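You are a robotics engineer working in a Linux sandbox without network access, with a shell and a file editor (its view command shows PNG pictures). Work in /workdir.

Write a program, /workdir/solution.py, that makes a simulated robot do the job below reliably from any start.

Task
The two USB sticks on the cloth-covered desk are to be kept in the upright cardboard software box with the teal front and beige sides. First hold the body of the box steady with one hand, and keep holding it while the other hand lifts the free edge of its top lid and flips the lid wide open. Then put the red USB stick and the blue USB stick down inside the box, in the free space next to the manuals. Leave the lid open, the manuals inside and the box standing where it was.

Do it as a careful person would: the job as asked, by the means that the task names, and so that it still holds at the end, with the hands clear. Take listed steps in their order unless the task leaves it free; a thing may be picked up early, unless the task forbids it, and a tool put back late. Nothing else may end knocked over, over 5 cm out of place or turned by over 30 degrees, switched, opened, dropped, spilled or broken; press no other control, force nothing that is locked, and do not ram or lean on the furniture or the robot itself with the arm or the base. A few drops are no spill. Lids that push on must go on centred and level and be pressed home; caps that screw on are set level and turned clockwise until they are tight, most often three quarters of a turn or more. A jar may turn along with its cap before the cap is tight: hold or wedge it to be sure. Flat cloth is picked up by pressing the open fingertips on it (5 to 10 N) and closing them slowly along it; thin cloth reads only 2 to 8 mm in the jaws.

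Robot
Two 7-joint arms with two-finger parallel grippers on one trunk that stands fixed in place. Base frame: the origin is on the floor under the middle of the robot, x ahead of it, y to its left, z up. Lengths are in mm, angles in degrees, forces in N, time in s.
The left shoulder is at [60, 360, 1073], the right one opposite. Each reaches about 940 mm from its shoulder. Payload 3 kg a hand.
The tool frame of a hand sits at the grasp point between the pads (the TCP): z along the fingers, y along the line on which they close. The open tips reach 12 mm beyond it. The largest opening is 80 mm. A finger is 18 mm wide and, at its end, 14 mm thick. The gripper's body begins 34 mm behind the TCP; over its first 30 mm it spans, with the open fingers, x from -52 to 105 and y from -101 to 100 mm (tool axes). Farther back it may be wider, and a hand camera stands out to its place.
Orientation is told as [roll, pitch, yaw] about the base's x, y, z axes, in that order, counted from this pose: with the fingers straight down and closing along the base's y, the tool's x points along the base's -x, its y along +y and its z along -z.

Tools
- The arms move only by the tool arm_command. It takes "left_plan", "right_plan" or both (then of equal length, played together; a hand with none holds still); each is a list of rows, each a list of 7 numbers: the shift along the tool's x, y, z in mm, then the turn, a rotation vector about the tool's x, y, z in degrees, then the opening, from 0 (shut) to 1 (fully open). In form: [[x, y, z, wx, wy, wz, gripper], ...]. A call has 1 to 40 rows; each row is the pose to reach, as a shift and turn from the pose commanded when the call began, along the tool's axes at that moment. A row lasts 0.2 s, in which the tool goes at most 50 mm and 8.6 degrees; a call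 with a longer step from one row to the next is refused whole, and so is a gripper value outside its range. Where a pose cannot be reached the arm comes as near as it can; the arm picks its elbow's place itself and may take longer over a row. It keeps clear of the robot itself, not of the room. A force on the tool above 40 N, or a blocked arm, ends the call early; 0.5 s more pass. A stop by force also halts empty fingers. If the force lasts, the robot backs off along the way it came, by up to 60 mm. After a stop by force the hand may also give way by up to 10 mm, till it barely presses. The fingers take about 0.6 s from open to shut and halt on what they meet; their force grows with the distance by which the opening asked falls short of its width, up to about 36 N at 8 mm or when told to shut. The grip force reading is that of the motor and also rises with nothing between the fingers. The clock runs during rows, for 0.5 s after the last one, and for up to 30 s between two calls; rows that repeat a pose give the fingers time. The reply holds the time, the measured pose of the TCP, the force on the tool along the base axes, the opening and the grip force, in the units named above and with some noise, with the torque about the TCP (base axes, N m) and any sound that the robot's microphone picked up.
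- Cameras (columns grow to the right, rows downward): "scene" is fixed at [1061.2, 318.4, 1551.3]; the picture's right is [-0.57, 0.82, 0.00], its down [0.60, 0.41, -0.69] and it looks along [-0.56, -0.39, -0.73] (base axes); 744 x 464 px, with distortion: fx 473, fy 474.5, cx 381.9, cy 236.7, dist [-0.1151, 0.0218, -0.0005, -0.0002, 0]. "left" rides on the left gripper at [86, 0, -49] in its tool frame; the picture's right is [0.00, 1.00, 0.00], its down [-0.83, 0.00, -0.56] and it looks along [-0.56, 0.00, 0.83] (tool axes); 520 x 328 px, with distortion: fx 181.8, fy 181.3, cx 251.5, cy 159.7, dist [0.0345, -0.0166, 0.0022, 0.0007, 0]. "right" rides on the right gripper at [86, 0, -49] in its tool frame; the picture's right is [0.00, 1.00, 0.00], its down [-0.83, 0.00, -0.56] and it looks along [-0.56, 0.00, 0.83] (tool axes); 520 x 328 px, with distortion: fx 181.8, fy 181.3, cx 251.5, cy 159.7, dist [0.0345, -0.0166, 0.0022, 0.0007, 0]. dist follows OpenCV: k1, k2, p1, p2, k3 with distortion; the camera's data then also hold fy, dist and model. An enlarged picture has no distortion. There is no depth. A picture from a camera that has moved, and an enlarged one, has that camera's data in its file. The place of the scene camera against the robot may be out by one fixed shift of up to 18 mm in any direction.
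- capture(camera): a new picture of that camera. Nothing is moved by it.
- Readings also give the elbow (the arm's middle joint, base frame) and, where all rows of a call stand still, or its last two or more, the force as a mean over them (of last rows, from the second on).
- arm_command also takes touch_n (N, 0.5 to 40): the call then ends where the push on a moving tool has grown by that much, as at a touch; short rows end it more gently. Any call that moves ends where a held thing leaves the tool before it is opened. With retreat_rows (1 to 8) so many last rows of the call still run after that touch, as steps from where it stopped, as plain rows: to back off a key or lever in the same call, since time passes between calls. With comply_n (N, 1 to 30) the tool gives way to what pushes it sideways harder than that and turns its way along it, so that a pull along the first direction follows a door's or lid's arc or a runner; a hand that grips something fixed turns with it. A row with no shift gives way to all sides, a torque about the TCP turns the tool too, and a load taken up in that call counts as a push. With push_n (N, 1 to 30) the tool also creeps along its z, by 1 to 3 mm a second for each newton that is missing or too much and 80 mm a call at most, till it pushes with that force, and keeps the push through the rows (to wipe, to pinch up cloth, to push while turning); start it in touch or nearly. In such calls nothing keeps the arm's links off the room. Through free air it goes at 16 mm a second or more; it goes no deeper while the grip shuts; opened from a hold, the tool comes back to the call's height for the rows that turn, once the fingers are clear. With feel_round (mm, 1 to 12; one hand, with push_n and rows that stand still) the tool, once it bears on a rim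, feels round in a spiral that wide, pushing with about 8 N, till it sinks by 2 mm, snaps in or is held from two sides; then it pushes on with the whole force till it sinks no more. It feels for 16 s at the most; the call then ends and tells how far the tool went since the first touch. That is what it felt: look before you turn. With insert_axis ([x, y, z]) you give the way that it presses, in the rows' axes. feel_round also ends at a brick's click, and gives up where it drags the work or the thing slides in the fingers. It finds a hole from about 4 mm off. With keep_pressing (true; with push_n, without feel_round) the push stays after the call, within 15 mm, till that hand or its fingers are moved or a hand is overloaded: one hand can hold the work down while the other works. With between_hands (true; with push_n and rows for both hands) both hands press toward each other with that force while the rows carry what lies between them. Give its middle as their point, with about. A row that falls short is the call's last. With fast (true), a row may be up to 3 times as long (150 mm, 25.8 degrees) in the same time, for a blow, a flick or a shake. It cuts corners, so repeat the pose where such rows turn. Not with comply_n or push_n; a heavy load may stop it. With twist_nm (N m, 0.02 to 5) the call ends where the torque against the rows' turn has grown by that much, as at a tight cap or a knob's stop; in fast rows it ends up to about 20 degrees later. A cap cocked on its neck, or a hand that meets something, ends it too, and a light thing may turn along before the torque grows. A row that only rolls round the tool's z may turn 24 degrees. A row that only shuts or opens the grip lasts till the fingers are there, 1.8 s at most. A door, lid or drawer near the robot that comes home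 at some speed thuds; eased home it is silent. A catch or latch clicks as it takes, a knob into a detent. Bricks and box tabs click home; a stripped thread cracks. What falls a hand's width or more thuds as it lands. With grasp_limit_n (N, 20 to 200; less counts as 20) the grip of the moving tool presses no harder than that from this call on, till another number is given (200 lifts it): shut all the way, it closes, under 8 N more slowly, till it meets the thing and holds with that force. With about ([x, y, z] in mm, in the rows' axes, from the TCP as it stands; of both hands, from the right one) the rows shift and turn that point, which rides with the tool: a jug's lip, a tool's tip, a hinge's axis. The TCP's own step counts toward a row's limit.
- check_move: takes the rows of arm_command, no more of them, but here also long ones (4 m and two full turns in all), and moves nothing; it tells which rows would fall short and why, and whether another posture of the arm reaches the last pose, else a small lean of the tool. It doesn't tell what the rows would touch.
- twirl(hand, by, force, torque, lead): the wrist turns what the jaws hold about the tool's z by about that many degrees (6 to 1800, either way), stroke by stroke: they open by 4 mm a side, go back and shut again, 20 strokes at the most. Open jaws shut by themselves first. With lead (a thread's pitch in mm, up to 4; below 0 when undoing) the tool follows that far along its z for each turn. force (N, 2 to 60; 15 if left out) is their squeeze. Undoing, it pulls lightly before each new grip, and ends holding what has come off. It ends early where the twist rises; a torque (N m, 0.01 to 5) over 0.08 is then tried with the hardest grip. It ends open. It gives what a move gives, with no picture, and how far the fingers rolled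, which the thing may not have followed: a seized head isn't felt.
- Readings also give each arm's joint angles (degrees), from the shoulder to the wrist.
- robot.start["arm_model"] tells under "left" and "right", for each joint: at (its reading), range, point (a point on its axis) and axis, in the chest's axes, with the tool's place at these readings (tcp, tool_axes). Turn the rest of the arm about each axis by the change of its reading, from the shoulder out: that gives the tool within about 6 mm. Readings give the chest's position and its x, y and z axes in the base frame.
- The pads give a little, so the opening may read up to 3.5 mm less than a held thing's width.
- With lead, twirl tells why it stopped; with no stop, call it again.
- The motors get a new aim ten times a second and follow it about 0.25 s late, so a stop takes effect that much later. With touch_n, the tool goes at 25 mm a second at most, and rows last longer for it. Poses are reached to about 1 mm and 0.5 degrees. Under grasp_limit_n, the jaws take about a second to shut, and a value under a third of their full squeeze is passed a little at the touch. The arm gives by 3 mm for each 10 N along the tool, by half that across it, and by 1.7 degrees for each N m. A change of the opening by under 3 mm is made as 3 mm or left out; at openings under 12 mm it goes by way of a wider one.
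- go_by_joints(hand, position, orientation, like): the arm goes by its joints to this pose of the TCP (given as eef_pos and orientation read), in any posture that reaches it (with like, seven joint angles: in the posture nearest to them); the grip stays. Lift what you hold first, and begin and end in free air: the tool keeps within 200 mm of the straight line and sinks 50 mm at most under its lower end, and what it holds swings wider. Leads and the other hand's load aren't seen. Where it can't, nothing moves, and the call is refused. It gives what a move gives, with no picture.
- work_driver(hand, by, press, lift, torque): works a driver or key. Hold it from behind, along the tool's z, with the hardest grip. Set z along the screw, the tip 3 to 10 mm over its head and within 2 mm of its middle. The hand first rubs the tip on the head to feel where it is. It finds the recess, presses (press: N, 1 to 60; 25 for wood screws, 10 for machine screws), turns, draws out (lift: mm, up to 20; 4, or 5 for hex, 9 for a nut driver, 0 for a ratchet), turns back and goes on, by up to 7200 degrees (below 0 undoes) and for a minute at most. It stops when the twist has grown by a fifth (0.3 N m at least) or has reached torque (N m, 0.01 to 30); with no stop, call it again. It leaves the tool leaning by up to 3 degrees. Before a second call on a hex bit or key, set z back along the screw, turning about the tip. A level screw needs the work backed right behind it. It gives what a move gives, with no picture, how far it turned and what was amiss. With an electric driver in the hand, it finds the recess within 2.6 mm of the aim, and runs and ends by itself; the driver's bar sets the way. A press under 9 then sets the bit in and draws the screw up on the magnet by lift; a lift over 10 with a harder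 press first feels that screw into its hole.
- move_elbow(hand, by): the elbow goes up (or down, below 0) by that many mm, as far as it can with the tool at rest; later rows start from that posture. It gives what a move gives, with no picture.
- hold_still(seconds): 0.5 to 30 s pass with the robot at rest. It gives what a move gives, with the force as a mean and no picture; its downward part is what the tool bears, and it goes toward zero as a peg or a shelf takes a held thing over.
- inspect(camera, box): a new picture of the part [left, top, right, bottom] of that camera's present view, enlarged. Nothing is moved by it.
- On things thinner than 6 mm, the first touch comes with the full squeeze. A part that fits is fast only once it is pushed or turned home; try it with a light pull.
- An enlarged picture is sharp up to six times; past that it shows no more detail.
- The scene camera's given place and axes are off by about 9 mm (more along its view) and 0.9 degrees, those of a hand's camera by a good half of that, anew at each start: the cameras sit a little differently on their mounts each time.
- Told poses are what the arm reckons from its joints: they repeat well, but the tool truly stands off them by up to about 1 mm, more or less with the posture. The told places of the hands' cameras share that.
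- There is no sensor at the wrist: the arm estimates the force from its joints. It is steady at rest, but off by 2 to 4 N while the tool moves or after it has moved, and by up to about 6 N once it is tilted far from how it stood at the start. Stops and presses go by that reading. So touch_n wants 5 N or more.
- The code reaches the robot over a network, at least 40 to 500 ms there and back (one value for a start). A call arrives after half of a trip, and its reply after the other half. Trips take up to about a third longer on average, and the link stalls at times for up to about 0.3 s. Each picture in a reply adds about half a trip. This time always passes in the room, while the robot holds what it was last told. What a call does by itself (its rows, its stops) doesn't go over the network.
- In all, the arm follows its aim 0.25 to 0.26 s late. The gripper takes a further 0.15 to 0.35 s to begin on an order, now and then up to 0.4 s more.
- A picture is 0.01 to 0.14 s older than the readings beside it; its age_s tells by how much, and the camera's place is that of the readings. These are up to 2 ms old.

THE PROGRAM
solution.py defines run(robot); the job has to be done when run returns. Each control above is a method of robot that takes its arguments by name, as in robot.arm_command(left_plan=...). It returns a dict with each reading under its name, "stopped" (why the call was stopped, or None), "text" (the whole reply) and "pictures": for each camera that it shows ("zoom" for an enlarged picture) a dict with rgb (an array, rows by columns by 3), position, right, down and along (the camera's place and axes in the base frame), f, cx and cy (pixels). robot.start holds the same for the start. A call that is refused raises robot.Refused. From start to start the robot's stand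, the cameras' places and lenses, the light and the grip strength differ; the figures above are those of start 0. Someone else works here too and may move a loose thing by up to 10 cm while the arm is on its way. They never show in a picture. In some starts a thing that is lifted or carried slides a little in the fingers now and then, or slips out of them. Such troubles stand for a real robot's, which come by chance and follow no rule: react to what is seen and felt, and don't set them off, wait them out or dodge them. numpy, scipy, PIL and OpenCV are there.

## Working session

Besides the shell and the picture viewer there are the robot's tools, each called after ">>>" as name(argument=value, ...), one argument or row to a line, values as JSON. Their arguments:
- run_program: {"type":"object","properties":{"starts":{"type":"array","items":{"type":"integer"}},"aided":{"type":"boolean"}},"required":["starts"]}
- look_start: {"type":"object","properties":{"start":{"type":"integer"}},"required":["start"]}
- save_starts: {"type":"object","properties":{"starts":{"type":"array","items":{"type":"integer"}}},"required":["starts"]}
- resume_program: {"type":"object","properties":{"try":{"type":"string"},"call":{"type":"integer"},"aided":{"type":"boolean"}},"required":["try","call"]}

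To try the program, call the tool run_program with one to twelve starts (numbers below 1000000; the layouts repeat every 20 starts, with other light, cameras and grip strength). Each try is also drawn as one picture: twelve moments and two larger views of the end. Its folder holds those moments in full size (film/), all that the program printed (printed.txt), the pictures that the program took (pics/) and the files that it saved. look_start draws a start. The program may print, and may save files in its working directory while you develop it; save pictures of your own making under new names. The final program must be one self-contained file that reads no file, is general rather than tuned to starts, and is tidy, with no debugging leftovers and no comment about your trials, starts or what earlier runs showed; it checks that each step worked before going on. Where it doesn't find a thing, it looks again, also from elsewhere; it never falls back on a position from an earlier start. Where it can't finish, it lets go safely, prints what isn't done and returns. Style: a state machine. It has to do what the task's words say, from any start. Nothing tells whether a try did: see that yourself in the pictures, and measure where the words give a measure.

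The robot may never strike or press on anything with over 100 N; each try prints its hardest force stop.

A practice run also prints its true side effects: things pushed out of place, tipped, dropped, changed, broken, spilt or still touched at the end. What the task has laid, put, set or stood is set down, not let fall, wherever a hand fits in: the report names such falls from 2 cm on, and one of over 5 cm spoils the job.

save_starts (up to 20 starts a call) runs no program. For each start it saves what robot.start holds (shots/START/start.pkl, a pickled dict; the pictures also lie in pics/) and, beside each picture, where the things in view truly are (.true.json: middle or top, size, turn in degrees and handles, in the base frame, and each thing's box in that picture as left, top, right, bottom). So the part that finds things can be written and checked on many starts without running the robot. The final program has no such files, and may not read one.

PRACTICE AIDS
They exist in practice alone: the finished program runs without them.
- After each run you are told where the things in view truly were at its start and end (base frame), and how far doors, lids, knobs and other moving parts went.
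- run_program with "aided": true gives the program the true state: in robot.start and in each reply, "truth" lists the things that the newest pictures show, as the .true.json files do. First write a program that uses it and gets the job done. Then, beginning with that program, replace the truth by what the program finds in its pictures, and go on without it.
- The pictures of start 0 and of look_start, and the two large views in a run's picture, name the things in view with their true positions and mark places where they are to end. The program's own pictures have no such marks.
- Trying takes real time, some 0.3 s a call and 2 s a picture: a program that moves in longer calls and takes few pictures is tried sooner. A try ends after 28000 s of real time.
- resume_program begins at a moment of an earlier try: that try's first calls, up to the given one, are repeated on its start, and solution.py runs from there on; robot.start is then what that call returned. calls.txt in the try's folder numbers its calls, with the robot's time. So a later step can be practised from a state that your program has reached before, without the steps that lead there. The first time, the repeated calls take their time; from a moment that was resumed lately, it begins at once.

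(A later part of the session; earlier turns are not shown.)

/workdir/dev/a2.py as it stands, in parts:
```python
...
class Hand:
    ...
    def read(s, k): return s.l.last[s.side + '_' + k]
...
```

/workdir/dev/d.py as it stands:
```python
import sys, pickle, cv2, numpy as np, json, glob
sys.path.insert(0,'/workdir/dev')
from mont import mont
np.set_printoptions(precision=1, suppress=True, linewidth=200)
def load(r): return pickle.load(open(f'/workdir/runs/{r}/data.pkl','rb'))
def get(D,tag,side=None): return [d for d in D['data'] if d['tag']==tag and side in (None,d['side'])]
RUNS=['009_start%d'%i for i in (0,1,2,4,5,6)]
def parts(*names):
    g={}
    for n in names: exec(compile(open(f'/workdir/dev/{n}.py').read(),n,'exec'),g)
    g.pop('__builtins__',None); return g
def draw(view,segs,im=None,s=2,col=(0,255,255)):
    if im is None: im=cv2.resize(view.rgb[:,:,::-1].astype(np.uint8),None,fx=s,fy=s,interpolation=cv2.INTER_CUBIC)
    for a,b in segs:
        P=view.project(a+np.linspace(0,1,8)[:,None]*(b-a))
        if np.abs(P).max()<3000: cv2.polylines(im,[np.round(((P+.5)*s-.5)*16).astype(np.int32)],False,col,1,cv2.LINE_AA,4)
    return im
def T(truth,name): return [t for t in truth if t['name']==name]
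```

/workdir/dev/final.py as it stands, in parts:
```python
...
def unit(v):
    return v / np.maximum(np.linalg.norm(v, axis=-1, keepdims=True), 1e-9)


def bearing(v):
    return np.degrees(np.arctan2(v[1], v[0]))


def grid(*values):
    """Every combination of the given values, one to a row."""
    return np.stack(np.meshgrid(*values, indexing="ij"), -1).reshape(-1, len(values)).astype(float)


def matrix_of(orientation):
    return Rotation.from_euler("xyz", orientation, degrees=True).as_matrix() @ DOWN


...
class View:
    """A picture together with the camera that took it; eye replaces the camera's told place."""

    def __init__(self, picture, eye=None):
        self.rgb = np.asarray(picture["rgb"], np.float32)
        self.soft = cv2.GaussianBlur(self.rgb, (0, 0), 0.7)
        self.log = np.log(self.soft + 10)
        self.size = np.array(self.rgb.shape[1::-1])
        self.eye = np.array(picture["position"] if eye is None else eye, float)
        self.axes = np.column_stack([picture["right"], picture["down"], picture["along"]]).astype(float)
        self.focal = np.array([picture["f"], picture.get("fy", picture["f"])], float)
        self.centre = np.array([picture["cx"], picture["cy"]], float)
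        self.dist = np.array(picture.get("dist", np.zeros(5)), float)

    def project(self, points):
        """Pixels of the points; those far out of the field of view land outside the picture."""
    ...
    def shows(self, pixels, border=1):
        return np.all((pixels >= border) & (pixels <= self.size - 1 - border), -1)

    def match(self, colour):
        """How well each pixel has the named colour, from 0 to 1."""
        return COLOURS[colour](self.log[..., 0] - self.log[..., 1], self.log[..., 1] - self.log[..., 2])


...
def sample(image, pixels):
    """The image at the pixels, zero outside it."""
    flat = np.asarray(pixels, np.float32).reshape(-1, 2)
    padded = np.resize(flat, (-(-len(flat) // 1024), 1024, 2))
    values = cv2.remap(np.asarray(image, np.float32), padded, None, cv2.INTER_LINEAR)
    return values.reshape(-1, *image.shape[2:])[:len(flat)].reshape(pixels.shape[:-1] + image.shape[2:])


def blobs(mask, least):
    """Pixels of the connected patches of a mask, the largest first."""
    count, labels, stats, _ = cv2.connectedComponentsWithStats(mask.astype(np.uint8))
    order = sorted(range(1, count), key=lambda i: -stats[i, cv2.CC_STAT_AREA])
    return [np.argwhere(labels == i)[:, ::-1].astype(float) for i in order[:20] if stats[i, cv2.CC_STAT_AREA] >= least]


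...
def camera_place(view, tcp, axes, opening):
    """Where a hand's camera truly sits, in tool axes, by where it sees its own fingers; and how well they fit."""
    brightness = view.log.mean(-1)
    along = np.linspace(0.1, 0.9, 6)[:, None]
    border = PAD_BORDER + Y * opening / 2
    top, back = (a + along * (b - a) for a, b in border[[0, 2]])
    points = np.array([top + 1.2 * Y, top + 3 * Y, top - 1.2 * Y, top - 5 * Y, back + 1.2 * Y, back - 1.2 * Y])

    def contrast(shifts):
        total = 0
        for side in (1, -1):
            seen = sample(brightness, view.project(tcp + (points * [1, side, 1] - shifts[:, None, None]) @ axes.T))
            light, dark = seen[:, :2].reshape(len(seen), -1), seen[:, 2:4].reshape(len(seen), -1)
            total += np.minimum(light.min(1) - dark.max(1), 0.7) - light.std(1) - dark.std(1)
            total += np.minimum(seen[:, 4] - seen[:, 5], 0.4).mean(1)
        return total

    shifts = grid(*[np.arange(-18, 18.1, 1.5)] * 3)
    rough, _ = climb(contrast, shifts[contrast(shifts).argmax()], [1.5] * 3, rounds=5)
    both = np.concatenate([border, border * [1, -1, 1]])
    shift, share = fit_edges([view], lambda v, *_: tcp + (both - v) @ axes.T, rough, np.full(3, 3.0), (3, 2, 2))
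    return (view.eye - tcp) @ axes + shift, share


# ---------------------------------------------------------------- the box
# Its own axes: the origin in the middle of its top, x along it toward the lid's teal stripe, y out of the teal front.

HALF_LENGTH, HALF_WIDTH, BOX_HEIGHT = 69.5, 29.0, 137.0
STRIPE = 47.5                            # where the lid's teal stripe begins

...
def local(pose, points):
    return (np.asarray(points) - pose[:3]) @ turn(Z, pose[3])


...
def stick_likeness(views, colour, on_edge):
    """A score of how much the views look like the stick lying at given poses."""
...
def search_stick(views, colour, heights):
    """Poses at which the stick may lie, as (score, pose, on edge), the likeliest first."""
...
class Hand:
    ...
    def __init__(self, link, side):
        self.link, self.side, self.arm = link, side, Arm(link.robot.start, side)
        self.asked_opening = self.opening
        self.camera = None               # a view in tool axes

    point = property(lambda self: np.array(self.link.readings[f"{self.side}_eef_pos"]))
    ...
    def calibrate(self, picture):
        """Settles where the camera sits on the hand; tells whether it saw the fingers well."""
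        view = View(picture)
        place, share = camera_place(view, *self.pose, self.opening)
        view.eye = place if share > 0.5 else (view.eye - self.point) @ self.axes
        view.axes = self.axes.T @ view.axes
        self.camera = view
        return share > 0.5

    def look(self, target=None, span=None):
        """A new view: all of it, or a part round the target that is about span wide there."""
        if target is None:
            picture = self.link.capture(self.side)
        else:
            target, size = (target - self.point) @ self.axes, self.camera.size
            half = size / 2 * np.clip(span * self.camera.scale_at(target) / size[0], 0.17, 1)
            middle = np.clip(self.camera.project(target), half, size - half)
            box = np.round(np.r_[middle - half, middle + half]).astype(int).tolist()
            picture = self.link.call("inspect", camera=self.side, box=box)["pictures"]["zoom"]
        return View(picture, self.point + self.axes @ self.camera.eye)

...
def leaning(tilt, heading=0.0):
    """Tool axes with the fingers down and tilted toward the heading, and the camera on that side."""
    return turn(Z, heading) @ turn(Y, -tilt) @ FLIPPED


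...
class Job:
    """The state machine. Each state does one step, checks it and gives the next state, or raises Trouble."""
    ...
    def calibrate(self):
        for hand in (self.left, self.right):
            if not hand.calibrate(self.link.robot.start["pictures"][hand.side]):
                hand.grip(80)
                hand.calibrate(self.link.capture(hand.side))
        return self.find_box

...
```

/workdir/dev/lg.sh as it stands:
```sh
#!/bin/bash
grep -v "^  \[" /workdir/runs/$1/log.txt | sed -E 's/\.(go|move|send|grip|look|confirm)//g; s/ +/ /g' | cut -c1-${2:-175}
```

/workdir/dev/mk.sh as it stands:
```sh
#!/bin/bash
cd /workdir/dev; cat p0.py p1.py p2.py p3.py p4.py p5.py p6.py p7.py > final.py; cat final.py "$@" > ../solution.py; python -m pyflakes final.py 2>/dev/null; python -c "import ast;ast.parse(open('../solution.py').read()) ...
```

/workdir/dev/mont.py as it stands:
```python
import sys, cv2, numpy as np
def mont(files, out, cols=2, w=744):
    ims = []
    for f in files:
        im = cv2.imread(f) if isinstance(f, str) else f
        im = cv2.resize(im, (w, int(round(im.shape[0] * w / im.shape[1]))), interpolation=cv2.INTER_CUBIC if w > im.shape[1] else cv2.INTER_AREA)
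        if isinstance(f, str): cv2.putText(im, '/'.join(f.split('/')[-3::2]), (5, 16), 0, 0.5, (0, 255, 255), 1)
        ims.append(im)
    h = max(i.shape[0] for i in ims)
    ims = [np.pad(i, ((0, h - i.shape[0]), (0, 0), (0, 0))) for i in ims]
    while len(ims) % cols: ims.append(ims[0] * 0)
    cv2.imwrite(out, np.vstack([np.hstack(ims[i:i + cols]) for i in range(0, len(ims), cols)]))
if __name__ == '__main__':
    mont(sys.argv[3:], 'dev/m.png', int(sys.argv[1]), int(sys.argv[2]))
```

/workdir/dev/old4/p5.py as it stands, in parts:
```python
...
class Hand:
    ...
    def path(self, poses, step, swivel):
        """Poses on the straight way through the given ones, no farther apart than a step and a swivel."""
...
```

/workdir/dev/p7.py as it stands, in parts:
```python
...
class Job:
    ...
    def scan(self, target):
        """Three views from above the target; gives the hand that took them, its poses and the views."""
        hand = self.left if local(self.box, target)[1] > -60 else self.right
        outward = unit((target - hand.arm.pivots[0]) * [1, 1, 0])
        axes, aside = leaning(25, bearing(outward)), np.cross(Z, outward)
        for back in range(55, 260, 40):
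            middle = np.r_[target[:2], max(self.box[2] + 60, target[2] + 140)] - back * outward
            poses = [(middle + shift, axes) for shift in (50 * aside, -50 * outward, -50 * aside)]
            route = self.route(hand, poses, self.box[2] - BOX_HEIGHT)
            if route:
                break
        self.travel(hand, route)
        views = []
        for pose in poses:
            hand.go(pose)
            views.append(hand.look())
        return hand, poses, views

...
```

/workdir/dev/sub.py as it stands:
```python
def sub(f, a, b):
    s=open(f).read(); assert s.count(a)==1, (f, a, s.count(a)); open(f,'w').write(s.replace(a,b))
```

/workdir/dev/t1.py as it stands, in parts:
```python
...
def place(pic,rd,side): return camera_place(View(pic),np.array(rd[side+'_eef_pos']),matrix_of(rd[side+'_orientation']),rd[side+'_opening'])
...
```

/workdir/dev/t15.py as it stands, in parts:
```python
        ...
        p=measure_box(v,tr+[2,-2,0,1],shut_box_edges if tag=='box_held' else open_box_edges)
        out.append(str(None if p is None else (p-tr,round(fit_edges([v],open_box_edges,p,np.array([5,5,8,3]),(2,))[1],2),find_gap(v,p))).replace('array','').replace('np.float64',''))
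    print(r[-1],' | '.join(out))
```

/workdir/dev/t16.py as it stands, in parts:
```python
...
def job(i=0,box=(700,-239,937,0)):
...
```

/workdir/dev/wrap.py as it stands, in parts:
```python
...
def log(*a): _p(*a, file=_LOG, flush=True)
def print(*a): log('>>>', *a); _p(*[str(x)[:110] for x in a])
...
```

View /workdir/dev/m.png

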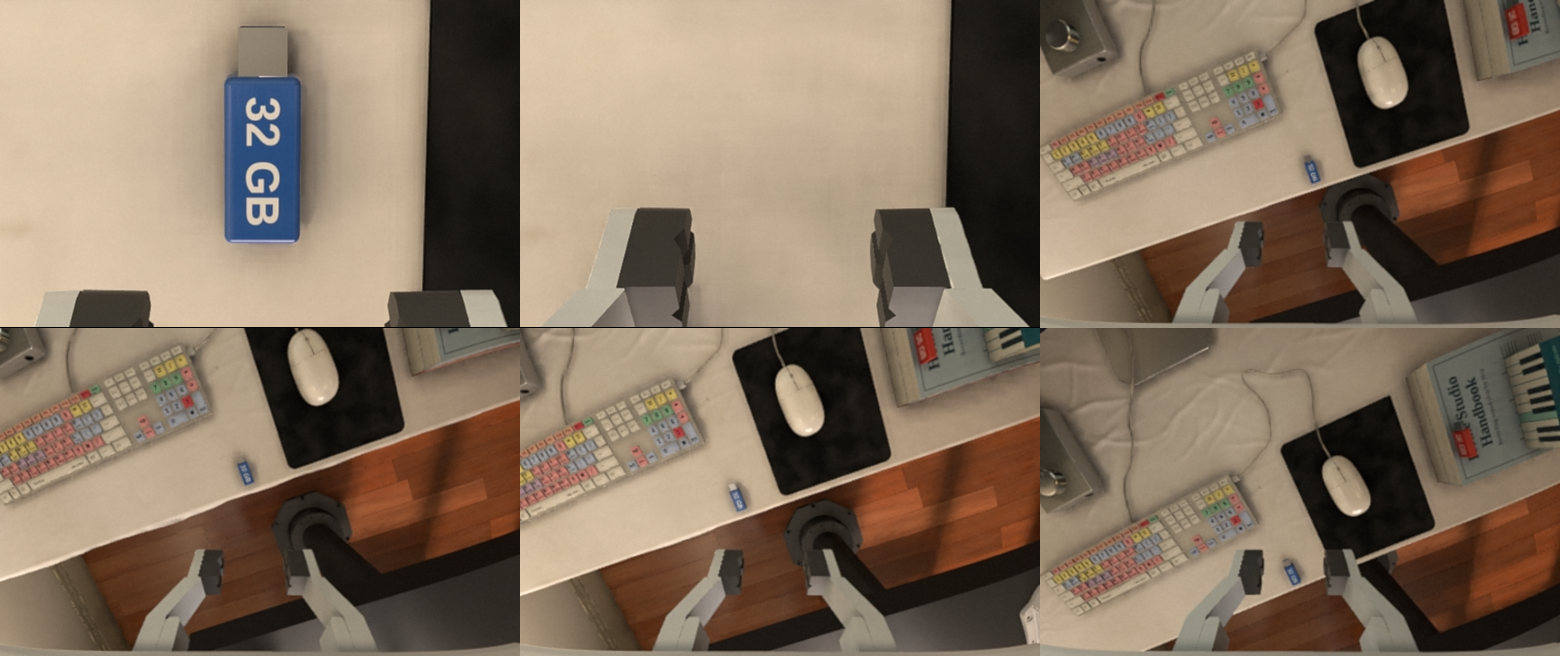

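```bash
cd /workdir/dev; cat > t39.py <<'E'
from d import *
exec(open('final.py').read())
DD=load('021_start15'); D=DD['data']
def view(d):
    r=d['read']; s=d['side']; return View(d['cam'], np.array(r[s+'_eef_pos'])+matrix_of(r[s+'_orientation'])@DD['mount'][s])
vs=[view(D[i]) for i in (133,134,135)]
box=D[133]['box']; print(box)
for v in vs:
    px=v.project(np.array([506,215,758.])); x,y=px.round().astype(int); print(px)
    print((v.match('blue')[y-10:y+10,x-7:x+8]*9).round().astype(int))
    print(v.rgb[y-10:y+10:3,x-2].astype(int).tolist())
heights = box[2] + np.arange(-BOX_HEIGHT - 130, 15, 6)
print(search_stick(vs,'blue',heights))
sc=stick_likeness(vs,'blue',False); print(sc(np.array([[506,215,757,0.]])))
for v in vs:
    mask = cv2.morphologyEx((v.match('blue') > 0.4).astype(np.uint8), cv2.MORPH_CLOSE, np.ones((3, 3)))
    print([(len(b),b.mean(0)) for b in blobs(mask,12)])
E
python t39.py
```

```text
[ 650.2 -240.   938.4   -1. ]
[272.4 172. ]
[[0 0 0 0 0 2 3 4 2 0 0 0 0 0 0]
 [0 1 3 3 3 3 3 4 4 0 0 0 0 0 0]
 [0 4 6 5 3 2 1 2 3 2 0 0 0 0 0]
 [0 4 5 3 1 1 0 1 3 3 0 0 0 0 0]
 [0 3 4 2 0 0 0 1 2 4 1 0 0 0 0]
 [0 2 3 2 0 0 0 1 2 4 2 0 0 0 0]
 [0 1 3 2 0 0 0 1 2 4 3 0 0 0 0]
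 [0 0 3 3 1 0 1 1 2 5 5 1 0 0 0]
 [0 0 2 5 3 2 2 2 4 7 7 3 0 0 0]
 [0 0 1 5 6 4 3 3 4 6 7 4 0 0 0]
 [0 0 0 4 7 5 2 1 1 2 4 5 1 0 0]
 [0 0 0 2 5 3 1 0 0 1 3 5 2 0 0]
 [0 0 0 0 3 2 0 0 0 0 2 5 4 0 0]
 [0 0 0 0 1 2 0 0 0 0 1 4 5 1 0]
 [0 0 0 0 1 2 1 0 0 0 0 2 4 2 0]
 [0 0 0 0 0 2 3 0 0 0 0 1 3 3 0]
 [0 0 0 0 0 2 4 1 0 0 0 1 3 4 0]
 [0 0 0 0 0 1 4 2 0 0 0 1 3 4 1]
 [0 0 0 0 0 0 3 4 1 0 1 2 3 2 0]
 [0 0 0 0 0 0 1 4 3 2 1 1 1 0 0]]
[[61, 69, 89], [108, 116, 133], [125, 133, 146], [76, 92, 119], [86, 96, 119], [54, 64, 89], [89, 91, 103]]
[245.4 145.1]
[[0 0 0 1 2 3 4 4 2 0 0 0 0 0 0]
 [0 1 2 3 4 3 3 5 4 1 0 0 0 0 0]
 [0 2 3 3 2 1 1 3 4 2 0 0 0 0 0]
 [0 2 2 1 1 0 0 1 4 4 0 0 0 0 0]
 [0 2 2 1 0 0 0 1 3 4 1 0 0 0 0]
 [0 1 2 1 0 0 0 0 2 4 2 0 0 0 0]
 [0 0 2 1 0 0 0 0 1 3 3 0 0 0 0]
 [0 0 2 2 1 1 0 1 2 4 5 2 0 0 0]
 [0 0 1 3 3 2 2 2 3 6 6 3 0 0 0]
 [0 0 0 3 4 4 3 2 3 4 6 4 1 0 0]
 [0 0 0 2 5 4 2 1 1 1 3 4 1 0 0]
 [0 0 0 1 3 2 0 0 0 1 2 3 3 0 0]
 [0 0 0 0 2 1 0 0 0 0 1 3 3 1 0]
 [0 0 0 0 1 1 0 0 0 0 1 2 4 2 0]
 [0 0 0 0 0 2 1 0 0 0 0 1 2 2 0]
 [0 0 0 0 0 2 2 0 0 0 0 0 1 2 1]
 [0 0 0 0 0 1 3 1 0 0 0 0 1 3 2]
 [0 0 0 0 0 0 3 1 0 0 0 0 1 4 3]
 [0 0 0 0 0 0 1 2 1 0 0 1 3 5 2]
 [0 0 0 0 0 0 0 3 2 2 2 2 3 1 0]]
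[[61, 72, 94], [129, 137, 151], [118, 126, 140], [74, 90, 116], [88, 100, 120], [60, 70, 94], [100, 101, 112]]
[217.5 171.9]
[[0 0 0 0 0 1 1 1 0 0 0 0 0 0 0]
 [0 0 0 1 1 1 2 2 0 0 0 0 0 0 0]
 [0 1 1 1 0 0 1 2 1 0 0 0 0 0 0]
 [1 1 1 0 0 0 1 2 2 0 0 0 0 0 0]
 [0 1 0 0 0 0 0 2 3 1 0 0 0 0 0]
 [0 1 0 0 0 0 0 1 2 2 0 0 0 0 0]
 [0 0 0 0 0 0 0 1 2 3 1 0 0 0 0]
 [0 0 0 0 0 0 0 1 2 3 2 0 0 0 0]
 [0 0 1 1 0 0 1 1 3 4 2 0 0 0 0]
 [0 0 1 1 1 1 1 1 2 3 3 1 0 0 0]
 [0 0 0 2 2 1 0 0 1 1 2 2 0 0 0]
 [0 0 0 1 1 0 0 0 0 0 1 2 0 0 0]
 [0 0 0 0 1 0 0 0 0 0 1 2 1 0 0]
 [0 0 0 0 1 0 0 0 0 0 0 1 2 0 0]
 [0 0 0 0 0 0 0 0 0 0 0 1 2 1 0]
 [0 0 0 0 0 1 0 0 0 0 0 0 2 2 0]
 [0 0 0 0 0 0 0 0 0 0 0 0 2 2 0]
 [0 0 0 0 0 0 0 0 0 0 0 1 2 2 0]
 [0 0 0 0 0 0 0 1 0 0 0 1 1 0 0]
 [0 0 0 0 0 0 0 1 1 0 0 0 0 0 0]]
[[78, 85, 105], [136, 142, 158], [131, 137, 151], [93, 105, 127], [120, 129, 148], [90, 98, 120], [107, 109, 122]]
[]
[0.1]
[(27, array([273.2, 171.3]))]
[(21, array([246.3, 139.5]))]
[]
```

```bash
cd /workdir/dev; ls ../shots | tr '\n' ' '; ls ../runs | tr '\n' ' '; cat > t40.py <<'E'
from d import *
import os
exec(open('final.py').read())
for run in sorted(os.listdir('../runs')):
    if run<'018' or not os.path.exists(f'../runs/{run}/data.pkl'): continue
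    DD=load(run); D=DD['data']
    def view(d):
        r=d['read']; s=d['side']; return View(d['cam'], np.array(r[s+'_eef_pos'])+matrix_of(r[s+'_orientation'])@DD['mount'][s])
    S=[d for d in D if d['tag']=='find_stick.scan' and d['side']=='left']
    if not S: continue
    st=DD['start']; v=View(st['pictures']['left'],np.array(st['left_eef_pos'])+matrix_of(st['left_orientation'])@DD['mount']['left'])
    def fing(v,r):
        P=grid([8.5],np.array([1,-1])*(r['left_opening']/2+11.5),[-2,2,6,9]); px=v.project(np.array(r['left_eef_pos'])+P@matrix_of(r['left_orientation']).T)
        l=np.median(sample(v.log,px),0); return np.array([l[0]-l[1],l[1]-l[2]])*100
    def desk(v):
        l=v.log.reshape(-1,3); l=np.median(l[l.mean(1)>np.percentile(l.mean(1),60)]-l[l.mean(1)>np.percentile(l.mean(1),60)].mean(1,keepdims=True),0); return np.array([l[0]-l[1],l[1]-l[2]])*100
    out=[]
    for d in S:
        if d['colour']=='blue':
            vv=view(d); 
            for t in d['truth'] or []:
                if t['name']=='usb stick' and t['centre'][1]>d['box'][1]+380:
                    c=np.array(t['centre'])+[-6,0,4]; px=vv.project(c+grid(np.linspace(-16,16,9),[-6,-3,0,3,6],[0])); l=sample(vv.log,px)
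                    out=[np.median(l[:,0]-l[:,1])*100,np.median(l[:,1]-l[:,2])*100, sample(vv.match('blue'),px).mean()*100]
            break
    print(run,'finger0',fing(v,st).round(),'finger',fing(view(S[0]),S[0]['read']).round(),'desk',desk(view(S[0])).round(),desk(view(S[-1])).round(),'blue',np.round(out))
E
python t40.py
```

```text
0 1 10 11 12 13 14 15 16 17 18 19 2 3 4 5 6 7 8 9 002_start0 003_start0 004_start0 005_start0 006_start0 007_start0 008_start1 008_start3 009_start0 009_start1 009_start2 009_start4 009_start5 009_start6 010_start0 011_start0 011_start1 011_start3 012_start0 013_start0 013_start1 013_start3 014_start0 014_start1 014_start2 014_start4 015_start2 016_start2 017_start2 018_start10 018_start11 018_start2 018_start7 018_start8 018_start9 019_start0 019_start1 020_start12 020_start13 020_start14 020_start15 020_start16 020_start17 020_start18 020_start19 021_start0 021_start1 021_start14 021_start15 021_start8 018_start10 finger0 [ 1. -2.] finger [ 2. 10.] desk [7. 8.] [8. 7.] blue [-21. -31.  65.]
018_start11 finger0 [0. 1.] finger [-0.  8.] desk [ 8. 12.] [ 8. 12.] blue [-15. -24.  41.]
018_start2 finger0 [-3.  2.] finger [-3. 10.] desk [ 3. 13.] [ 4. 12.] blue [-17. -20.  35.]
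018_start7 finger0 [-1.  1.] finger [-0. 13.] desk [ 5. 10.] [ 5. 10.] blue [-21. -28.  60.]
018_start8 finger0 [-2. -4.] finger [-2.  5.] desk [4. 5.] [4. 5.] blue [-21. -34.  71.]
020_start12 finger0 [8. 5.] finger [4. 7.] desk [12. 14.] [13. 14.] blue [ -9. -21.  25.]
020_start13 finger0 [-4. -2.] finger [-5.  7.] desk [ 2. 10.] [ 2. 10.] blue [-21. -25.  54.]
020_start14 finger0 [3. 5.] finger [-0.  8.] desk [ 8. 13.] [ 8. 13.] blue [-12. -18.  26.]
020_start15 finger0 [4. 4.] finger [ 4. 10.] desk [11. 16.] [11. 16.] blue [-14. -20.  30.]
020_start16 finger0 [6. 4.] finger [3. 6.] desk [11. 12.] [11. 12.] blue [-17. -28.  53.]
020_start17 finger0 [4. 4.] finger [ 4. 11.] desk [10. 14.] [11. 13.] blue [-11. -19.  33.]
020_start18 finger0 [2. 6.] finger [ 1. 13.] desk [ 8. 14.] [ 8. 14.] blue [-23. -26.  53.]
020_start19 finger0 [-2.  1.] finger [-3.  6.] desk [ 4. 12.] [ 5. 12.] blue [-18. -24.  45.]
021_start0 finger0 [-2. -1.] finger [-4.  7.] desk [2. 7.] [2. 7.] blue [-25. -31.  72.]
021_start1 finger0 [4. 3.] finger [3. 7.] desk [11. 12.] [11. 12.] blue [-10. -21.  25.]
021_start14 finger0 [3. 5.] finger [-0.  8.] desk [ 8. 13.] [ 8. 13.] blue [-13. -21.  33.]
021_start15 finger0 [4. 4.] finger [ 3. 11.] desk [11. 16.] [11. 16.] blue [ -9. -18.  19.]
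021_start8 finger0 [-2. -4.] finger [-2.  5.] desk [4. 5.] [4. 5.] blue [-21. -34.  72.]
```

```bash
cd /workdir/dev; cp final.py final_021.py; python - <<'E'
from sub import sub
sub('p1.py','''    """A picture together with the camera that took it; eye replaces the camera's told place."""

    def __init__(self, picture, eye=None):
        self.rgb = np.asarray(picture["rgb"], np.float32)
        self.soft = cv2.GaussianBlur(self.rgb, (0, 0), 0.7)
        self.log = np.log(self.soft + 10)
''','''    """A picture together with the camera that took it; eye replaces the camera's told place, and its colour cast is taken off."""

    def __init__(self, picture, eye=None, cast=0):
        self.rgb = np.asarray(picture["rgb"], np.float32)
        self.soft = cv2.GaussianBlur(self.rgb, (0, 0), 0.7)
        self.log = np.log(self.soft + 10) - np.float32(cast)
''')
sub('p1.py','''    return (view.eye - tcp) @ axes + shift, share
''','''    return (view.eye - tcp) @ axes + shift, share


def colour_cast(view, opening):
    """The tint of the light grey fingers in a view that is given in tool axes."""
    seen = sample(view.log, view.project(grid([8.5], np.array([-1, 1]) * (opening / 2 + 11.5), [-2, 2, 6, 9])))
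    return np.median(seen - seen.mean(1, keepdims=True), 0)
''')
sub('p5.py','''        self.camera = None               # a view in tool axes
''','''        self.camera, self.cast = None, 0     # a view in tool axes, and its colour cast
''')
sub('p5.py','''        self.camera = view
''','''        self.camera, self.cast = view, colour_cast(view, self.opening) if share > 0.5 else 0
''')
sub('p5.py','return View(picture, self.point + self.axes @ self.camera.eye)','return View(picture, self.point + self.axes @ self.camera.eye, self.cast)')
E
./mk.sh wrap.py; cat > t41.py <<'E'
from d import *
import os
exec(open('final.py').read())
class Fake:
    class Refused(Exception): pass
def hands(DD):
    r=Fake(); r.start=DD['start']; j=Job(r)
    for h in (j.left,j.right): h.calibrate(r.start['pictures'][h.side])
    return {'left':j.left,'right':j.right}
def view(H,d):
    r=d['read']; s=d['side']; return View(d['cam'], np.array(r[s+'_eef_pos'])+matrix_of(r[s+'_orientation'])@H[s].camera.eye,H[s].cast)
if __name__=='__main__':
  cases=[]
  for run in sorted(os.listdir('../runs')):
    if run<'018' or not os.path.exists(f'../runs/{run}/data.pkl'): continue
    DD=load(run); D=DD['data']; H=hands(DD)
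    S=[d for d in D if d['tag']=='find_stick.scan']
    for k in range(0,len(S)-2,3):
        if k>=30: break
        d=S[k:k+3]
        cases.append(dict(run=run,k=k,cams=[(x['cam'],view(H,x).eye,H[x['side']].cast) for x in d],box=d[0]['box'],truth=[t for t in d[1]['truth'] or [] if t['name']=='usb stick']))
    print(run,(H['left'].cast*100).round(),(H['right'].cast*100).round(),len(S)//3)
  pickle.dump(cases,open('scans.pkl','wb')); print(cases[0]['truth'])
E
python t41.py
```

```text
1412 final.py
018_start10 [-0. -1.  1.] [-1.  0.  1.] 6
018_start11 [ 0.  0. -1.] [ 5.  1. -6.] 5
018_start2 [-1.  2. -1.] [ 0.  0. -0.] 26
018_start7 [-0.  1. -0.] [ 0.  2. -2.] 12
018_start8 [-3. -1.  4.] [-2. -1.  3.] 3
018_start9 [ 3. -0. -3.] [ 13.  -1. -12.] 0
019_start0 [-2.  0.  1.] [ 5.  0. -5.] 0
019_start1 [ 4. -1. -3.] [ 6. -1. -5.] 0
020_start12 [ 7. -1. -6.] [ 15.  -0. -14.] 5
020_start13 [-3.  1.  3.] [ 2.  0. -3.] 7
020_start14 [ 4.  0. -4.] [ 10.  -0. -10.] 5
020_start15 [ 4. -0. -4.] [ 8.  0. -8.] 3
020_start16 [ 5. -1. -5.] [ 12.  -0. -12.] 7
020_start17 [ 4. -0. -4.] [ 11.  -0. -11.] 3
020_start18 [ 4.  1. -5.] [ 5.  1. -5.] 3
020_start19 [-1.  1. -1.] [ 7.  0. -7.] 22
021_start0 [-2.  0.  1.] [ 5.  0. -5.] 3
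021_start1 [ 4. -1. -3.] [ 6. -1. -5.] 7
021_start14 [ 4.  0. -4.] [ 10.  -0. -10.] 45
021_start15 [ 4.  0. -4.] [ 8.  0. -8.] 26
021_start8 [-3. -1.  4.] [-2. -1.  3.] 14
[{'name': 'usb stick', 'centre': [815.0, -50.0, 755.0], 'size': [19.0, 10.0, 54.0], 'yaw': -90.0, 'tilt': 90, 'foot_top_z': [750.0, 760.0]}, {'name': 'usb stick', 'centre': [575.0, 130.0, 755.0], 'size': [19.0, 10.0, 54.0], 'yaw': -90.0, 'tilt': 90, 'foot_top_z': [750.0, 760.0]}]
```

```bash
cd /workdir/dev; python - <<'E'
from sub import sub
sub('p1.py','''    """A picture together with the camera that took it; eye replaces the camera's told place, and its colour cast is taken off."""

    def __init__(self, picture, eye=None, cast=0):
        self.rgb = np.asarray(picture["rgb"], np.float32)
        self.soft = cv2.GaussianBlur(self.rgb, (0, 0), 0.7)
        self.log = np.log(self.soft + 10) - np.float32(cast)
''','''    """A picture together with the camera that took it; eye replaces the camera's told place."""

    def __init__(self, picture, eye=None):
        self.rgb = np.asarray(picture["rgb"], np.float32)
        self.soft = cv2.GaussianBlur(self.rgb, (0, 0), 0.7)
        self.log = np.log(self.soft + 10)
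''')
sub('p1.py','''

def colour_cast(view, opening):
    """The tint of the light grey fingers in a view that is given in tool axes."""
    seen = sample(view.log, view.project(grid([8.5], np.array([-1, 1]) * (opening / 2 + 11.5), [-2, 2, 6, 9])))
    return np.median(seen - seen.mean(1, keepdims=True), 0)
''','')
sub('p1.py','''    def match(self, colour):''','''    def whitened(self):
        """This view without its colour cast, taking its lighter part for the white cloth."""
        brightness = self.log.mean(-1, keepdims=True)
        view = copy(self)
        view.log = self.log - np.median((self.log - brightness)[brightness[..., 0] >= np.percentile(brightness, 60)], 0)
        return view

    def match(self, colour):''')
sub('p5.py','''        self.camera, self.cast = None, 0     # a view in tool axes, and its colour cast
''','''        self.camera = None               # a view in tool axes
''')
sub('p5.py','''        self.camera, self.cast = view, colour_cast(view, self.opening) if share > 0.5 else 0
''','''        self.camera = view
''')
sub('p5.py','return View(picture, self.point + self.axes @ self.camera.eye, self.cast)','return View(picture, self.point + self.axes @ self.camera.eye)')
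E
./mk.sh wrap.py; cat > t42.py <<'E'
from d import *
import time
exec(open('final.py').read())
cases=pickle.load(open('scans.pkl','rb'))
def evaluate(prep,name,show=False):
    res={'red':[],'blue':[]}; false={'red':[],'blue':[]}; t0=time.time()
    for c in cases:
        raw=[View(p,e) for p,e,_ in c['cams']]; vs=[prep(v) for v in raw]
        heights=c['box'][2]+np.arange(-BOX_HEIGHT-130,15,6)
        T={'red':[],'blue':[]}
        for t in c['truth']:
            p=np.array(t['centre'])
            if abs(p[0]-c['box'][0])<70 and abs(p[1]-c['box'][1])<30 and p[2]<920: continue
            px=[v.project(p) for v in raw]
            if not all(v.shows(x,15) and x[1]<215 for v,x in zip(raw,px)): 
                for col in T: T[col].append((p,False))
                continue
            l=np.median(np.vstack([sample(v.log,x+grid([-2,0,2],[-2,0,2])) for v,x in zip(raw,px)]),0)
            T['red' if l[0]-l[2]>0.35 else 'blue'].append((p,True))
        for col in T:
            f=search_stick(vs,col,heights)
            for p,vis in T[col]:
                if vis:
                    s=max([x[0] for x in f if np.linalg.norm(x[1][:2]-p[:2])<16],default=0)
                    fs=max([x[0] for x in f if np.linalg.norm(x[1][:2]-p[:2])>40],default=0)
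                    res[col].append((s,fs,c['run'],c['k'],p))
            false[col].append(max([x[0] for x in f if all(np.linalg.norm(x[1][:2]-p[:2])>40 for p,_ in T[col])],default=0))
    for col in res:
        s=np.array([r[:2] for r in res[col]])
        print(name,col,len(s),'true pct',np.percentile(s[:,0],[0,3,10,30,50,90]).round(2).tolist(),'beaten',(s[:,1]>s[:,0]).sum(),'false',np.percentile(false[col],[50,90,100]).round(2).tolist(),'%.0fs'%(time.time()-t0))
        if show: print([(round(r[0],2),round(r[1],2),r[2],r[3],r[4].round().tolist()) for r in sorted(res[col],key=lambda r:r[0])[:6]])
if __name__=='__main__':
    evaluate(lambda v:v,'raw',1); evaluate(View.whitened,'white',1)
E
python t42.py 2>&1 | sed 's/np.float64//g;s/np.float32//g'
```

```text
1413 final.py
raw red 76 true pct [0.0, 0.16, 0.36, 0.9, 1.16, 2.1] beaten 1 false [0.27, 0.32, 0.4] 17s
[(0, 0, '018_start2', 9, [817.0, -94.0, 755.0]), (0, 0, '018_start2', 21, [817.0, -94.0, 755.0]), ((0.15), 0, '018_start2', 15, [817.0, -94.0, 755.0]), ((0.19), 0, '018_start2', 27, [817.0, -94.0, 755.0]), ((0.34), (0.32), '021_start8', 21, [678.0, -113.0, 827.0]), ((0.34), (0.32), '021_start8', 27, [678.0, -113.0, 827.0])]
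raw blue 41 true pct [0.0, 0.0, 0.0, 0.38, 0.75, 1.79] beaten 0 false [0.0, 0.0, 0.48] 17s
[(0, 0, '020_start12', 0, [575.0, 180.0, 755.0]), (0, 0, '020_start14', 0, [575.0, 180.0, 755.0]), (0, 0, '020_start14', 6, [575.0, 180.0, 755.0]), (0, 0, '020_start15', 0, [575.0, 180.0, 755.0]), (0, 0, '021_start1', 0, [575.0, 130.0, 755.0]), (0, 0, '021_start1', 6, [575.0, 130.0, 755.0])]
white red 76 true pct [0.34, 0.35, 0.59, 1.3, 1.59, 2.37] beaten 1 false [0.23, 0.31, 0.46] 22s
[((0.34), (0.3), '021_start8', 21, [678.0, -113.0, 827.0]), ((0.34), (0.3), '021_start8', 27, [678.0, -113.0, 827.0]), ((0.34), (0.33), '021_start8', 15, [678.0, -113.0, 827.0]), ((0.36), (0.34), '021_start8', 12, [678.0, -113.0, 827.0]), ((0.36), (0.29), '021_start8', 9, [678.0, -113.0, 827.0]), ((0.37), (0.38), '021_start8', 6, [678.0, -113.0, 827.0])]
white blue 41 true pct [1.22, 1.24, 1.48, 1.62, 2.02, 2.37] beaten 0 false [0.0, 0.23, 0.77] 22s
[((1.22), 0, '018_start2', 0, [575.0, 180.0, 755.0]), ((1.24), 0, '021_start1', 0, [575.0, 130.0, 755.0]), ((1.26), 0, '021_start1', 6, [575.0, 130.0, 755.0]), ((1.45), 0, '020_start19', 0, [575.0, 180.0, 755.0]), ((1.48), 0, '020_start19', 27, [575.0, 180.0, 755.0]), ((1.5), 0, '021_start14', 18, [575.0, 180.0, 755.0])]
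```

```bash
cd /workdir/dev; cat > t38.py <<'E'
from t16 import *
j=job(15,(650,-239,937,0)); j.obstacles=np.empty((0,3))
def tryscan(target,opts):
    hand = j.left if local(j.box, target)[1] > -60 else j.right
    outward = unit((target - hand.arm.pivots[0]) * [1, 1, 0])
    for back,tilt in opts:
        axes, aside = leaning(tilt, bearing(outward)), np.cross(Z, outward)
        middle = np.r_[target[:2], max(j.box[2] + 60, target[2] + 140)] - back * outward
        poses = [(middle + shift, axes) for shift in (50 * aside, -50 * outward, -50 * aside)]
        route = j.route(hand, poses, j.box[2] - BOX_HEIGHT)
        if route: return f'{back}/{tilt}'
    return '-'
for opts in ([(55,25),(85,5),(55,5),(25,5),(95,25)],[(55,25),(15,25),(-25,25),(-65,25),(95,25)]):
  for y in range(450,-560,-140):
    print(y,*['%7s'%tryscan(np.array([x,y,755.]),opts) for x in range(400,640,40)])
E
time python t38.py
```

```text
450       -    25/5    55/5    85/5   55/25   55/25
310       -    25/5    55/5    85/5   55/25   55/25
170    25/5    55/5    85/5   55/25   55/25   55/25
30    85/5   55/25   55/25   55/25   55/25   55/25
-110   55/25   55/25   55/25   55/25   55/25   55/25
-250   55/25   55/25   55/25   55/25   55/25   55/25
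-390       -    25/5    55/5    85/5   55/25   55/25
-530    25/5    55/5    85/5   55/25   55/25   55/25
450       -  -65/25  -25/25   15/25   55/25   55/25
310       -  -65/25  -25/25   15/25   55/25   55/25
170  -65/25  -25/25   15/25   55/25   55/25   55/25
30   15/25   55/25   55/25   55/25   55/25   55/25
-110   55/25   55/25   55/25   55/25   55/25   55/25
-250   55/25   55/25   55/25   55/25   55/25   55/25
-390       -  -65/25  -25/25   15/25   55/25   55/25
-530  -65/25  -25/25   15/25   55/25   55/25   55/25
real	0m14.098s
user	0m14.119s
sys	0m0.079s
```

```bash
cd /workdir/dev; python - <<'E'
from sub import sub
sub('p7.py','''        axes, aside = leaning(25, bearing(outward)), np.cross(Z, outward)
        for back in range(55, 260, 40):
            middle = np.r_[target[:2], max(self.box[2] + 60, target[2] + 140)] - back * outward
            poses = [(middle + shift, axes) for shift in (50 * aside, -50 * outward, -50 * aside)]
''','''        aside = np.cross(Z, outward)
        for back, tilt in ((55, 25), (95, 25), (55, 5), (135, 25), (175, 25), (215, 25), (255, 25), (15, 5), (-25, 5)):
            middle = np.r_[target[:2], max(self.box[2] + 60, target[2] + 140)] - back * outward
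            poses = [(middle + shift, leaning(tilt, bearing(outward))) for shift in (50 * aside, -50 * outward, -50 * aside)]
''')
sub('p7.py','views.append(hand.look())','views.append(hand.look().whitened())')
E
./mk.sh wrap.py; cd ..; dev/lg.sh 021_start15 170 | grep -n -A14 PLAN | sed -n 32,62p; grep "^  \[" runs/021_start15/log.txt | grep pick | head -8
```

```text
1413 final.py
--
121: PLAN Stick(pose=array([ 629.2, -116.8, 811.1, 0.6]), on_edge=True) Grasp(side='left', quarter=3, tilt=28, skew=0, roll=0, behind=10) [ 57. 28. -27.7 84.1 41.8 60.2 106.4
122-t=188.1 pick.travel ar l [ 619.7 -42.2 1094. ] [ 0 25 140] F [0 0 1] o 79.8 e [ 238 348 1346] 
123-t=195.4 pick.travel go l [ 628.9 -113.8 1098.6] [ 0 28 90] F [ 0 -1 0] o 79.8 e [ 207 202 1318] 
124-t=204.7 pick ar l [ 629.6 -115.4 887.4] [ 0 28 90] F [0 2 1] o 79.8 e [ 243 160 1255] 
125- measure_stick (([617.5, -84.3, 725.7, 3.5]), f32(0.7481169)) 0.3s
126->>> pick: the red stick is no longer where it was
127-t=208.5 find_stick.scan.travel ar l [ 629.7 -115.2 1097.7] [ 0 28 90] F [0 0 1] o 79.8 e [ 208 201 1317] 
128-t=215.8 find_stick.scan.travel go l [ 620.6 -42.1 1098. ] [ 0 25 140] F [0 0 0] o 79.8 e [ 236 346 1348] 
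129-t=217.3 find_stick.scan ar l [619. -41. 998.3] [ 0 25 140] F [ 0 -1 1] o 79.8 e [ 270 341 1323] 
130-t=218.8 find_stick.scan ar l [550.2 -48.9 998.6] [ 0 25 140] F [0 0 2] o 79.8 e [ 228 335 1352] 
131-t=220.4 find_stick.scan ar l [ 556.2 -117.7 998.8] [ 0 25 140] F [ 0 -1 1] o 79.8 e [ 261 306 1324] 
132- search_stick [(2.21, [630, -116, 807, -180], True), (2.19, [630, -116, 809, -180], True), (0.96, [630, -115, 793, -176], False)] 0.1s
133- measure_stick (([ 628.8, -120.4, 817.5, -179.6]), f32(0.54545456)) 0.2s
134- measure_stick (([ 630.7, -114.3, 801.9, -179.5]), f32(0.9444444)) 0.1s
135- search_stick [] 0.0s
--
140: PLAN Stick(pose=array([ 629.3, -115.9, 811.5, 0.5]), on_edge=True) Grasp(side='left', quarter=3, tilt=28, skew=0, roll=0, behind=10) [ 56.9 27.9 -27.6 84.2 41.7 60.2 106
141-t=228.4 pick.travel ar l [ 619. -41.9 1095. ] [ 0 25 140] F [0 0 1] o 79.8 e [ 236 346 1348] 
142-t=235.7 pick.travel go l [ 629.3 -114.2 1098.2] [ 0 28 90] F [1 1 2] o 79.8 e [ 207 201 1318] 
143-t=244.8 pick ar l [ 629.8 -113.5 887.3] [ 0 28 90] F [0 0 2] o 79.8 e [ 243 160 1255] 
144- measure_stick (([617.6, -86.4, 727.6, 3.6]), f32(0.7605326)) 0.3s
145->>> pick: the red stick is no longer where it was
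146-t=247.9 find_stick.scan.travel ar l [ 629.8 -114.2 1097.9] [ 0 28 91] F [ 0 -1 1] o 79.8 e [ 209 201 1317] 
147-t=255.2 find_stick.scan.travel go l [ 620.8 -41.1 1098.1] [ 0 25 140] F [0 0 2] o 79.8 e [ 235 346 1348] 
148-t=256.7 find_stick.scan ar l [620.2 -41.2 998.2] [ 0 25 140] F [1 0 2] o 79.8 e [ 270 341 1322] 
149-t=258.1 find_stick.scan ar l [549.7 -46.9 998. ] [ 0 25 140] F [0 0 0] o 79.8 e [ 227 336 1353] 
150-t=259.5 find_stick.scan ar l [ 556.6 -117.9 999.2] [ 0 25 140] F [0 1 2] o 79.8 e [ 261 305 1325] 
151- search_stick [(2.32, [630, -116, 806, 181], True), (2.31, [630, -117, 805, -179], True), (1.01, [630, -120, 808, 180], False)] 0.1s
152- measure_stick (([ 628.5, -121.2, 817.4, 180.5]), f32(0.54545456)) 0.2s
153- measure_stick (([ 630.3, -115.1, 802.1, 180.5]), f32(0.9444444)) 0.1s
  [22] pick inspect left
  [23] pick inspect left
  [36] pick inspect left
  [44] pick inspect left
  [52] pick inspect left
  [60] pick inspect left
  [68] pick inspect left
  [76] pick inspect left
```

```bash
cd /workdir/dev; python - <<'E'
from d import *
D=load('021_start15')['data']
ims=[D[i]['cam']['rgb'][:,:,::-1].copy() for i in (33,34,36)]
D=load('021_start8')['data']
k=[i for i,d in enumerate(D) if d['tag']=='find_stick.recognise' and d['truth'] and any(abs(t['centre'][2]-827)<2 for t in d['truth'])]
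print(k)
ims+=[D[i]['cam']['rgb'][:,:,::-1].copy() for i in (k[0]-1,k[0],k[3])]
mont(ims,'m.png',3,460)
E
```

```text
[30, 31, 32, 38, 39, 45, 46, 52, 53, 59, 60, 66, 67, 73, 74, 80, 81, 87, 88, 94, 95, 101, 102, 108]
```

View /workdir/dev/m.png

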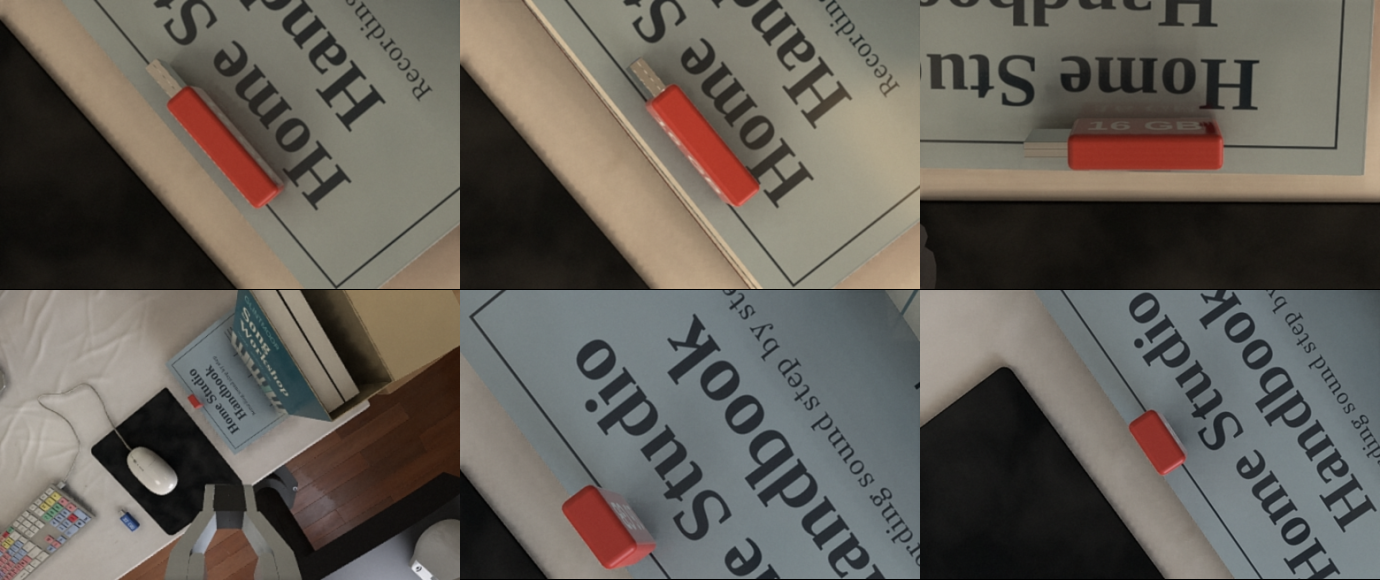

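```bash
cd /workdir; dev/lg.sh 021_start14 200 | grep -E "PLAN|>>>|TRUE|measure_held" | cut -c1-220 | head -60
```

```text
 TRUE software box [650.0, -239.0, 868.0] 180.0 0
 TRUE usb stick [815.0, 0.0, 755.0] -90.0 90
 TRUE usb stick [575.0, 180.0, 755.0] -90.0 90
 PLAN Stick(pose=array([810.3, -2.2, 753.6, -0.4]), on_edge=False) Grasp(side='left', quarter=0, tilt=28, skew=8, roll=0, behind=10) [ 27.7 45. 1. 69.8 -24.1 44.4 -129.9] None 0.2s
 TRUE usb stick [816.0, -89.0, 755.0] -116.0 90
>>> pick: the red stick is no longer where it was
 PLAN Stick(pose=array([811.6, -88.5, 754.8, -26.5]), on_edge=False) Grasp(side='right', quarter=0, tilt=12, skew=16, roll=0, behind=-10) [ 24.1 50.5 -7.6 41.5 -0.2 77.9 -149.8] [810.7 -28.1 754.8 -8.
 TRUE usb stick [816.0, -30.0, 755.0] -81.0 90
 PLAN Stick(pose=array([810.6, -32.5, 758. , 8.3]), on_edge=False) Grasp(side='left', quarter=0, tilt=20, skew=0, roll=0, behind=10) [ 39. 55.9 -17.5 50.3 2.2 59.3 -141.6] None 0.2s
 TRUE usb stick [816.0, -30.0, 986.0] -81.0 90
 measure_held (array([ 6.3, 0.2, 12.6]), np.float64(14.5)) 0.1s
>>> insert: dropped
 TRUE usb stick [673.0, -169.0, 805.0] 26.0 90
>>> The red stick is not in the gap.
 PLAN Stick(pose=array([ 675. , -175.3, 807. , -64.3]), on_edge=False) Grasp(side='left', quarter=2, tilt=-20, skew=-8, roll=0, behind=18) [ 60.2 44.2 -37.2 61.7 40.3 67.7 -48.7] None 1.3s
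 TRUE usb stick [672.0, -169.0, 986.0] 17.0 90
 measure_held (array([-12.4, 0.4, 20.9]), np.float64(136.4)) 1.4s
>>> The red stick has slid in the fingers.
 PLAN Stick(pose=array([ 673.4, -177.2, 803.9, -73.1]), on_edge=False) Grasp(side='left', quarter=2, tilt=-20, skew=-16, roll=0, behind=10) [ 51.6 49.3 -29.6 48.6 39.7 76.4 -62. ] None 0.5s
 measure_held (array([ 4.7, 0.4, 14.5]), np.float64(133.6)) 1.5s
>>> The red stick has slid in the fingers.
 PLAN Stick(pose=array([ 672.6, -175.6, 807.3, 89.3]), on_edge=False) Grasp(side='left', quarter=0, tilt=-20, skew=0, roll=0, behind=10) [ 49.9 49.8 -27.4 47.1 38.4 77.2 -63. ] None 0.4s
 measure_held (array([-13. , 0.7, 9.5]), np.float64(-20.0)) 0.2s
>>> carry: go_by_joints was refused: it found no way there; nothing moved
 TRUE usb stick [672.0, -169.0, 1082.0] 0.0 90
 measure_held (array([-12.3, 0.7, 9.1]), np.float64(-20.0)) 0.1s
>>> carry: go_by_joints was refused: it found no way there; nothing moved
 TRUE usb stick [626.0, -169.0, 1082.0] 0.0 90
 measure_held (array([-11.9, 0.3, 8.9]), np.float64(-20.0)) 0.1s
>>> carry: go_by_joints was refused: it found no way there; nothing moved
 measure_held (array([-13.6, 0.4, 10. ]), np.float64(-20.0)) 0.0s
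>>> carry: go_by_joints was refused: it found no way there; nothing moved
 measure_held (array([-12.4, 0.6, 9.2]), np.float64(-20.0)) 0.0s
>>> carry: go_by_joints was refused: it found no way there; nothing moved
 measure_held (array([-12. , 0.5, 8.9]), np.float64(-20.0)) 0.0s
>>> carry: go_by_joints was refused: it found no way there; nothing moved
 measure_held (array([-12.3, 0.5, 9.1]), np.float64(-20.0)) 0.1s
>>> The red stick cannot be put in as it is held.
>>> choose: no grasp reaches the red stick
>>> choose: no grasp reaches the red stick
>>> choose: no grasp reaches the red stick
>>> choose: no grasp reaches the red stick
>>> choose: no grasp reaches the red stick
>>> choose: no grasp reaches the red stick
>>> find_stick: given up
 PLAN Stick(pose=array([570.7, 178.4, 756.8, -0.4]), on_edge=False) Grasp(side='left', quarter=0, tilt=28, skew=0, roll=0, behind=10) [ 139.1 8.2 -118.8 145.6 -12.4 12.4 -147.2] None 0.2s
 TRUE usb stick [574.0, 179.0, 986.0] -90.0 90
 measure_held (array([ 0.2, 0.6, 16. ]), np.float64(27.9)) 0.1s
>>> insert: dropped
 TRUE usb stick [625.0, -18.0, 780.0] 0.0 0
>>> find_stick: the blue stick did not stay where it was
>>> The blue stick is not found.
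>>> Not done: put the red stick in the box, put the blue stick in the box
```

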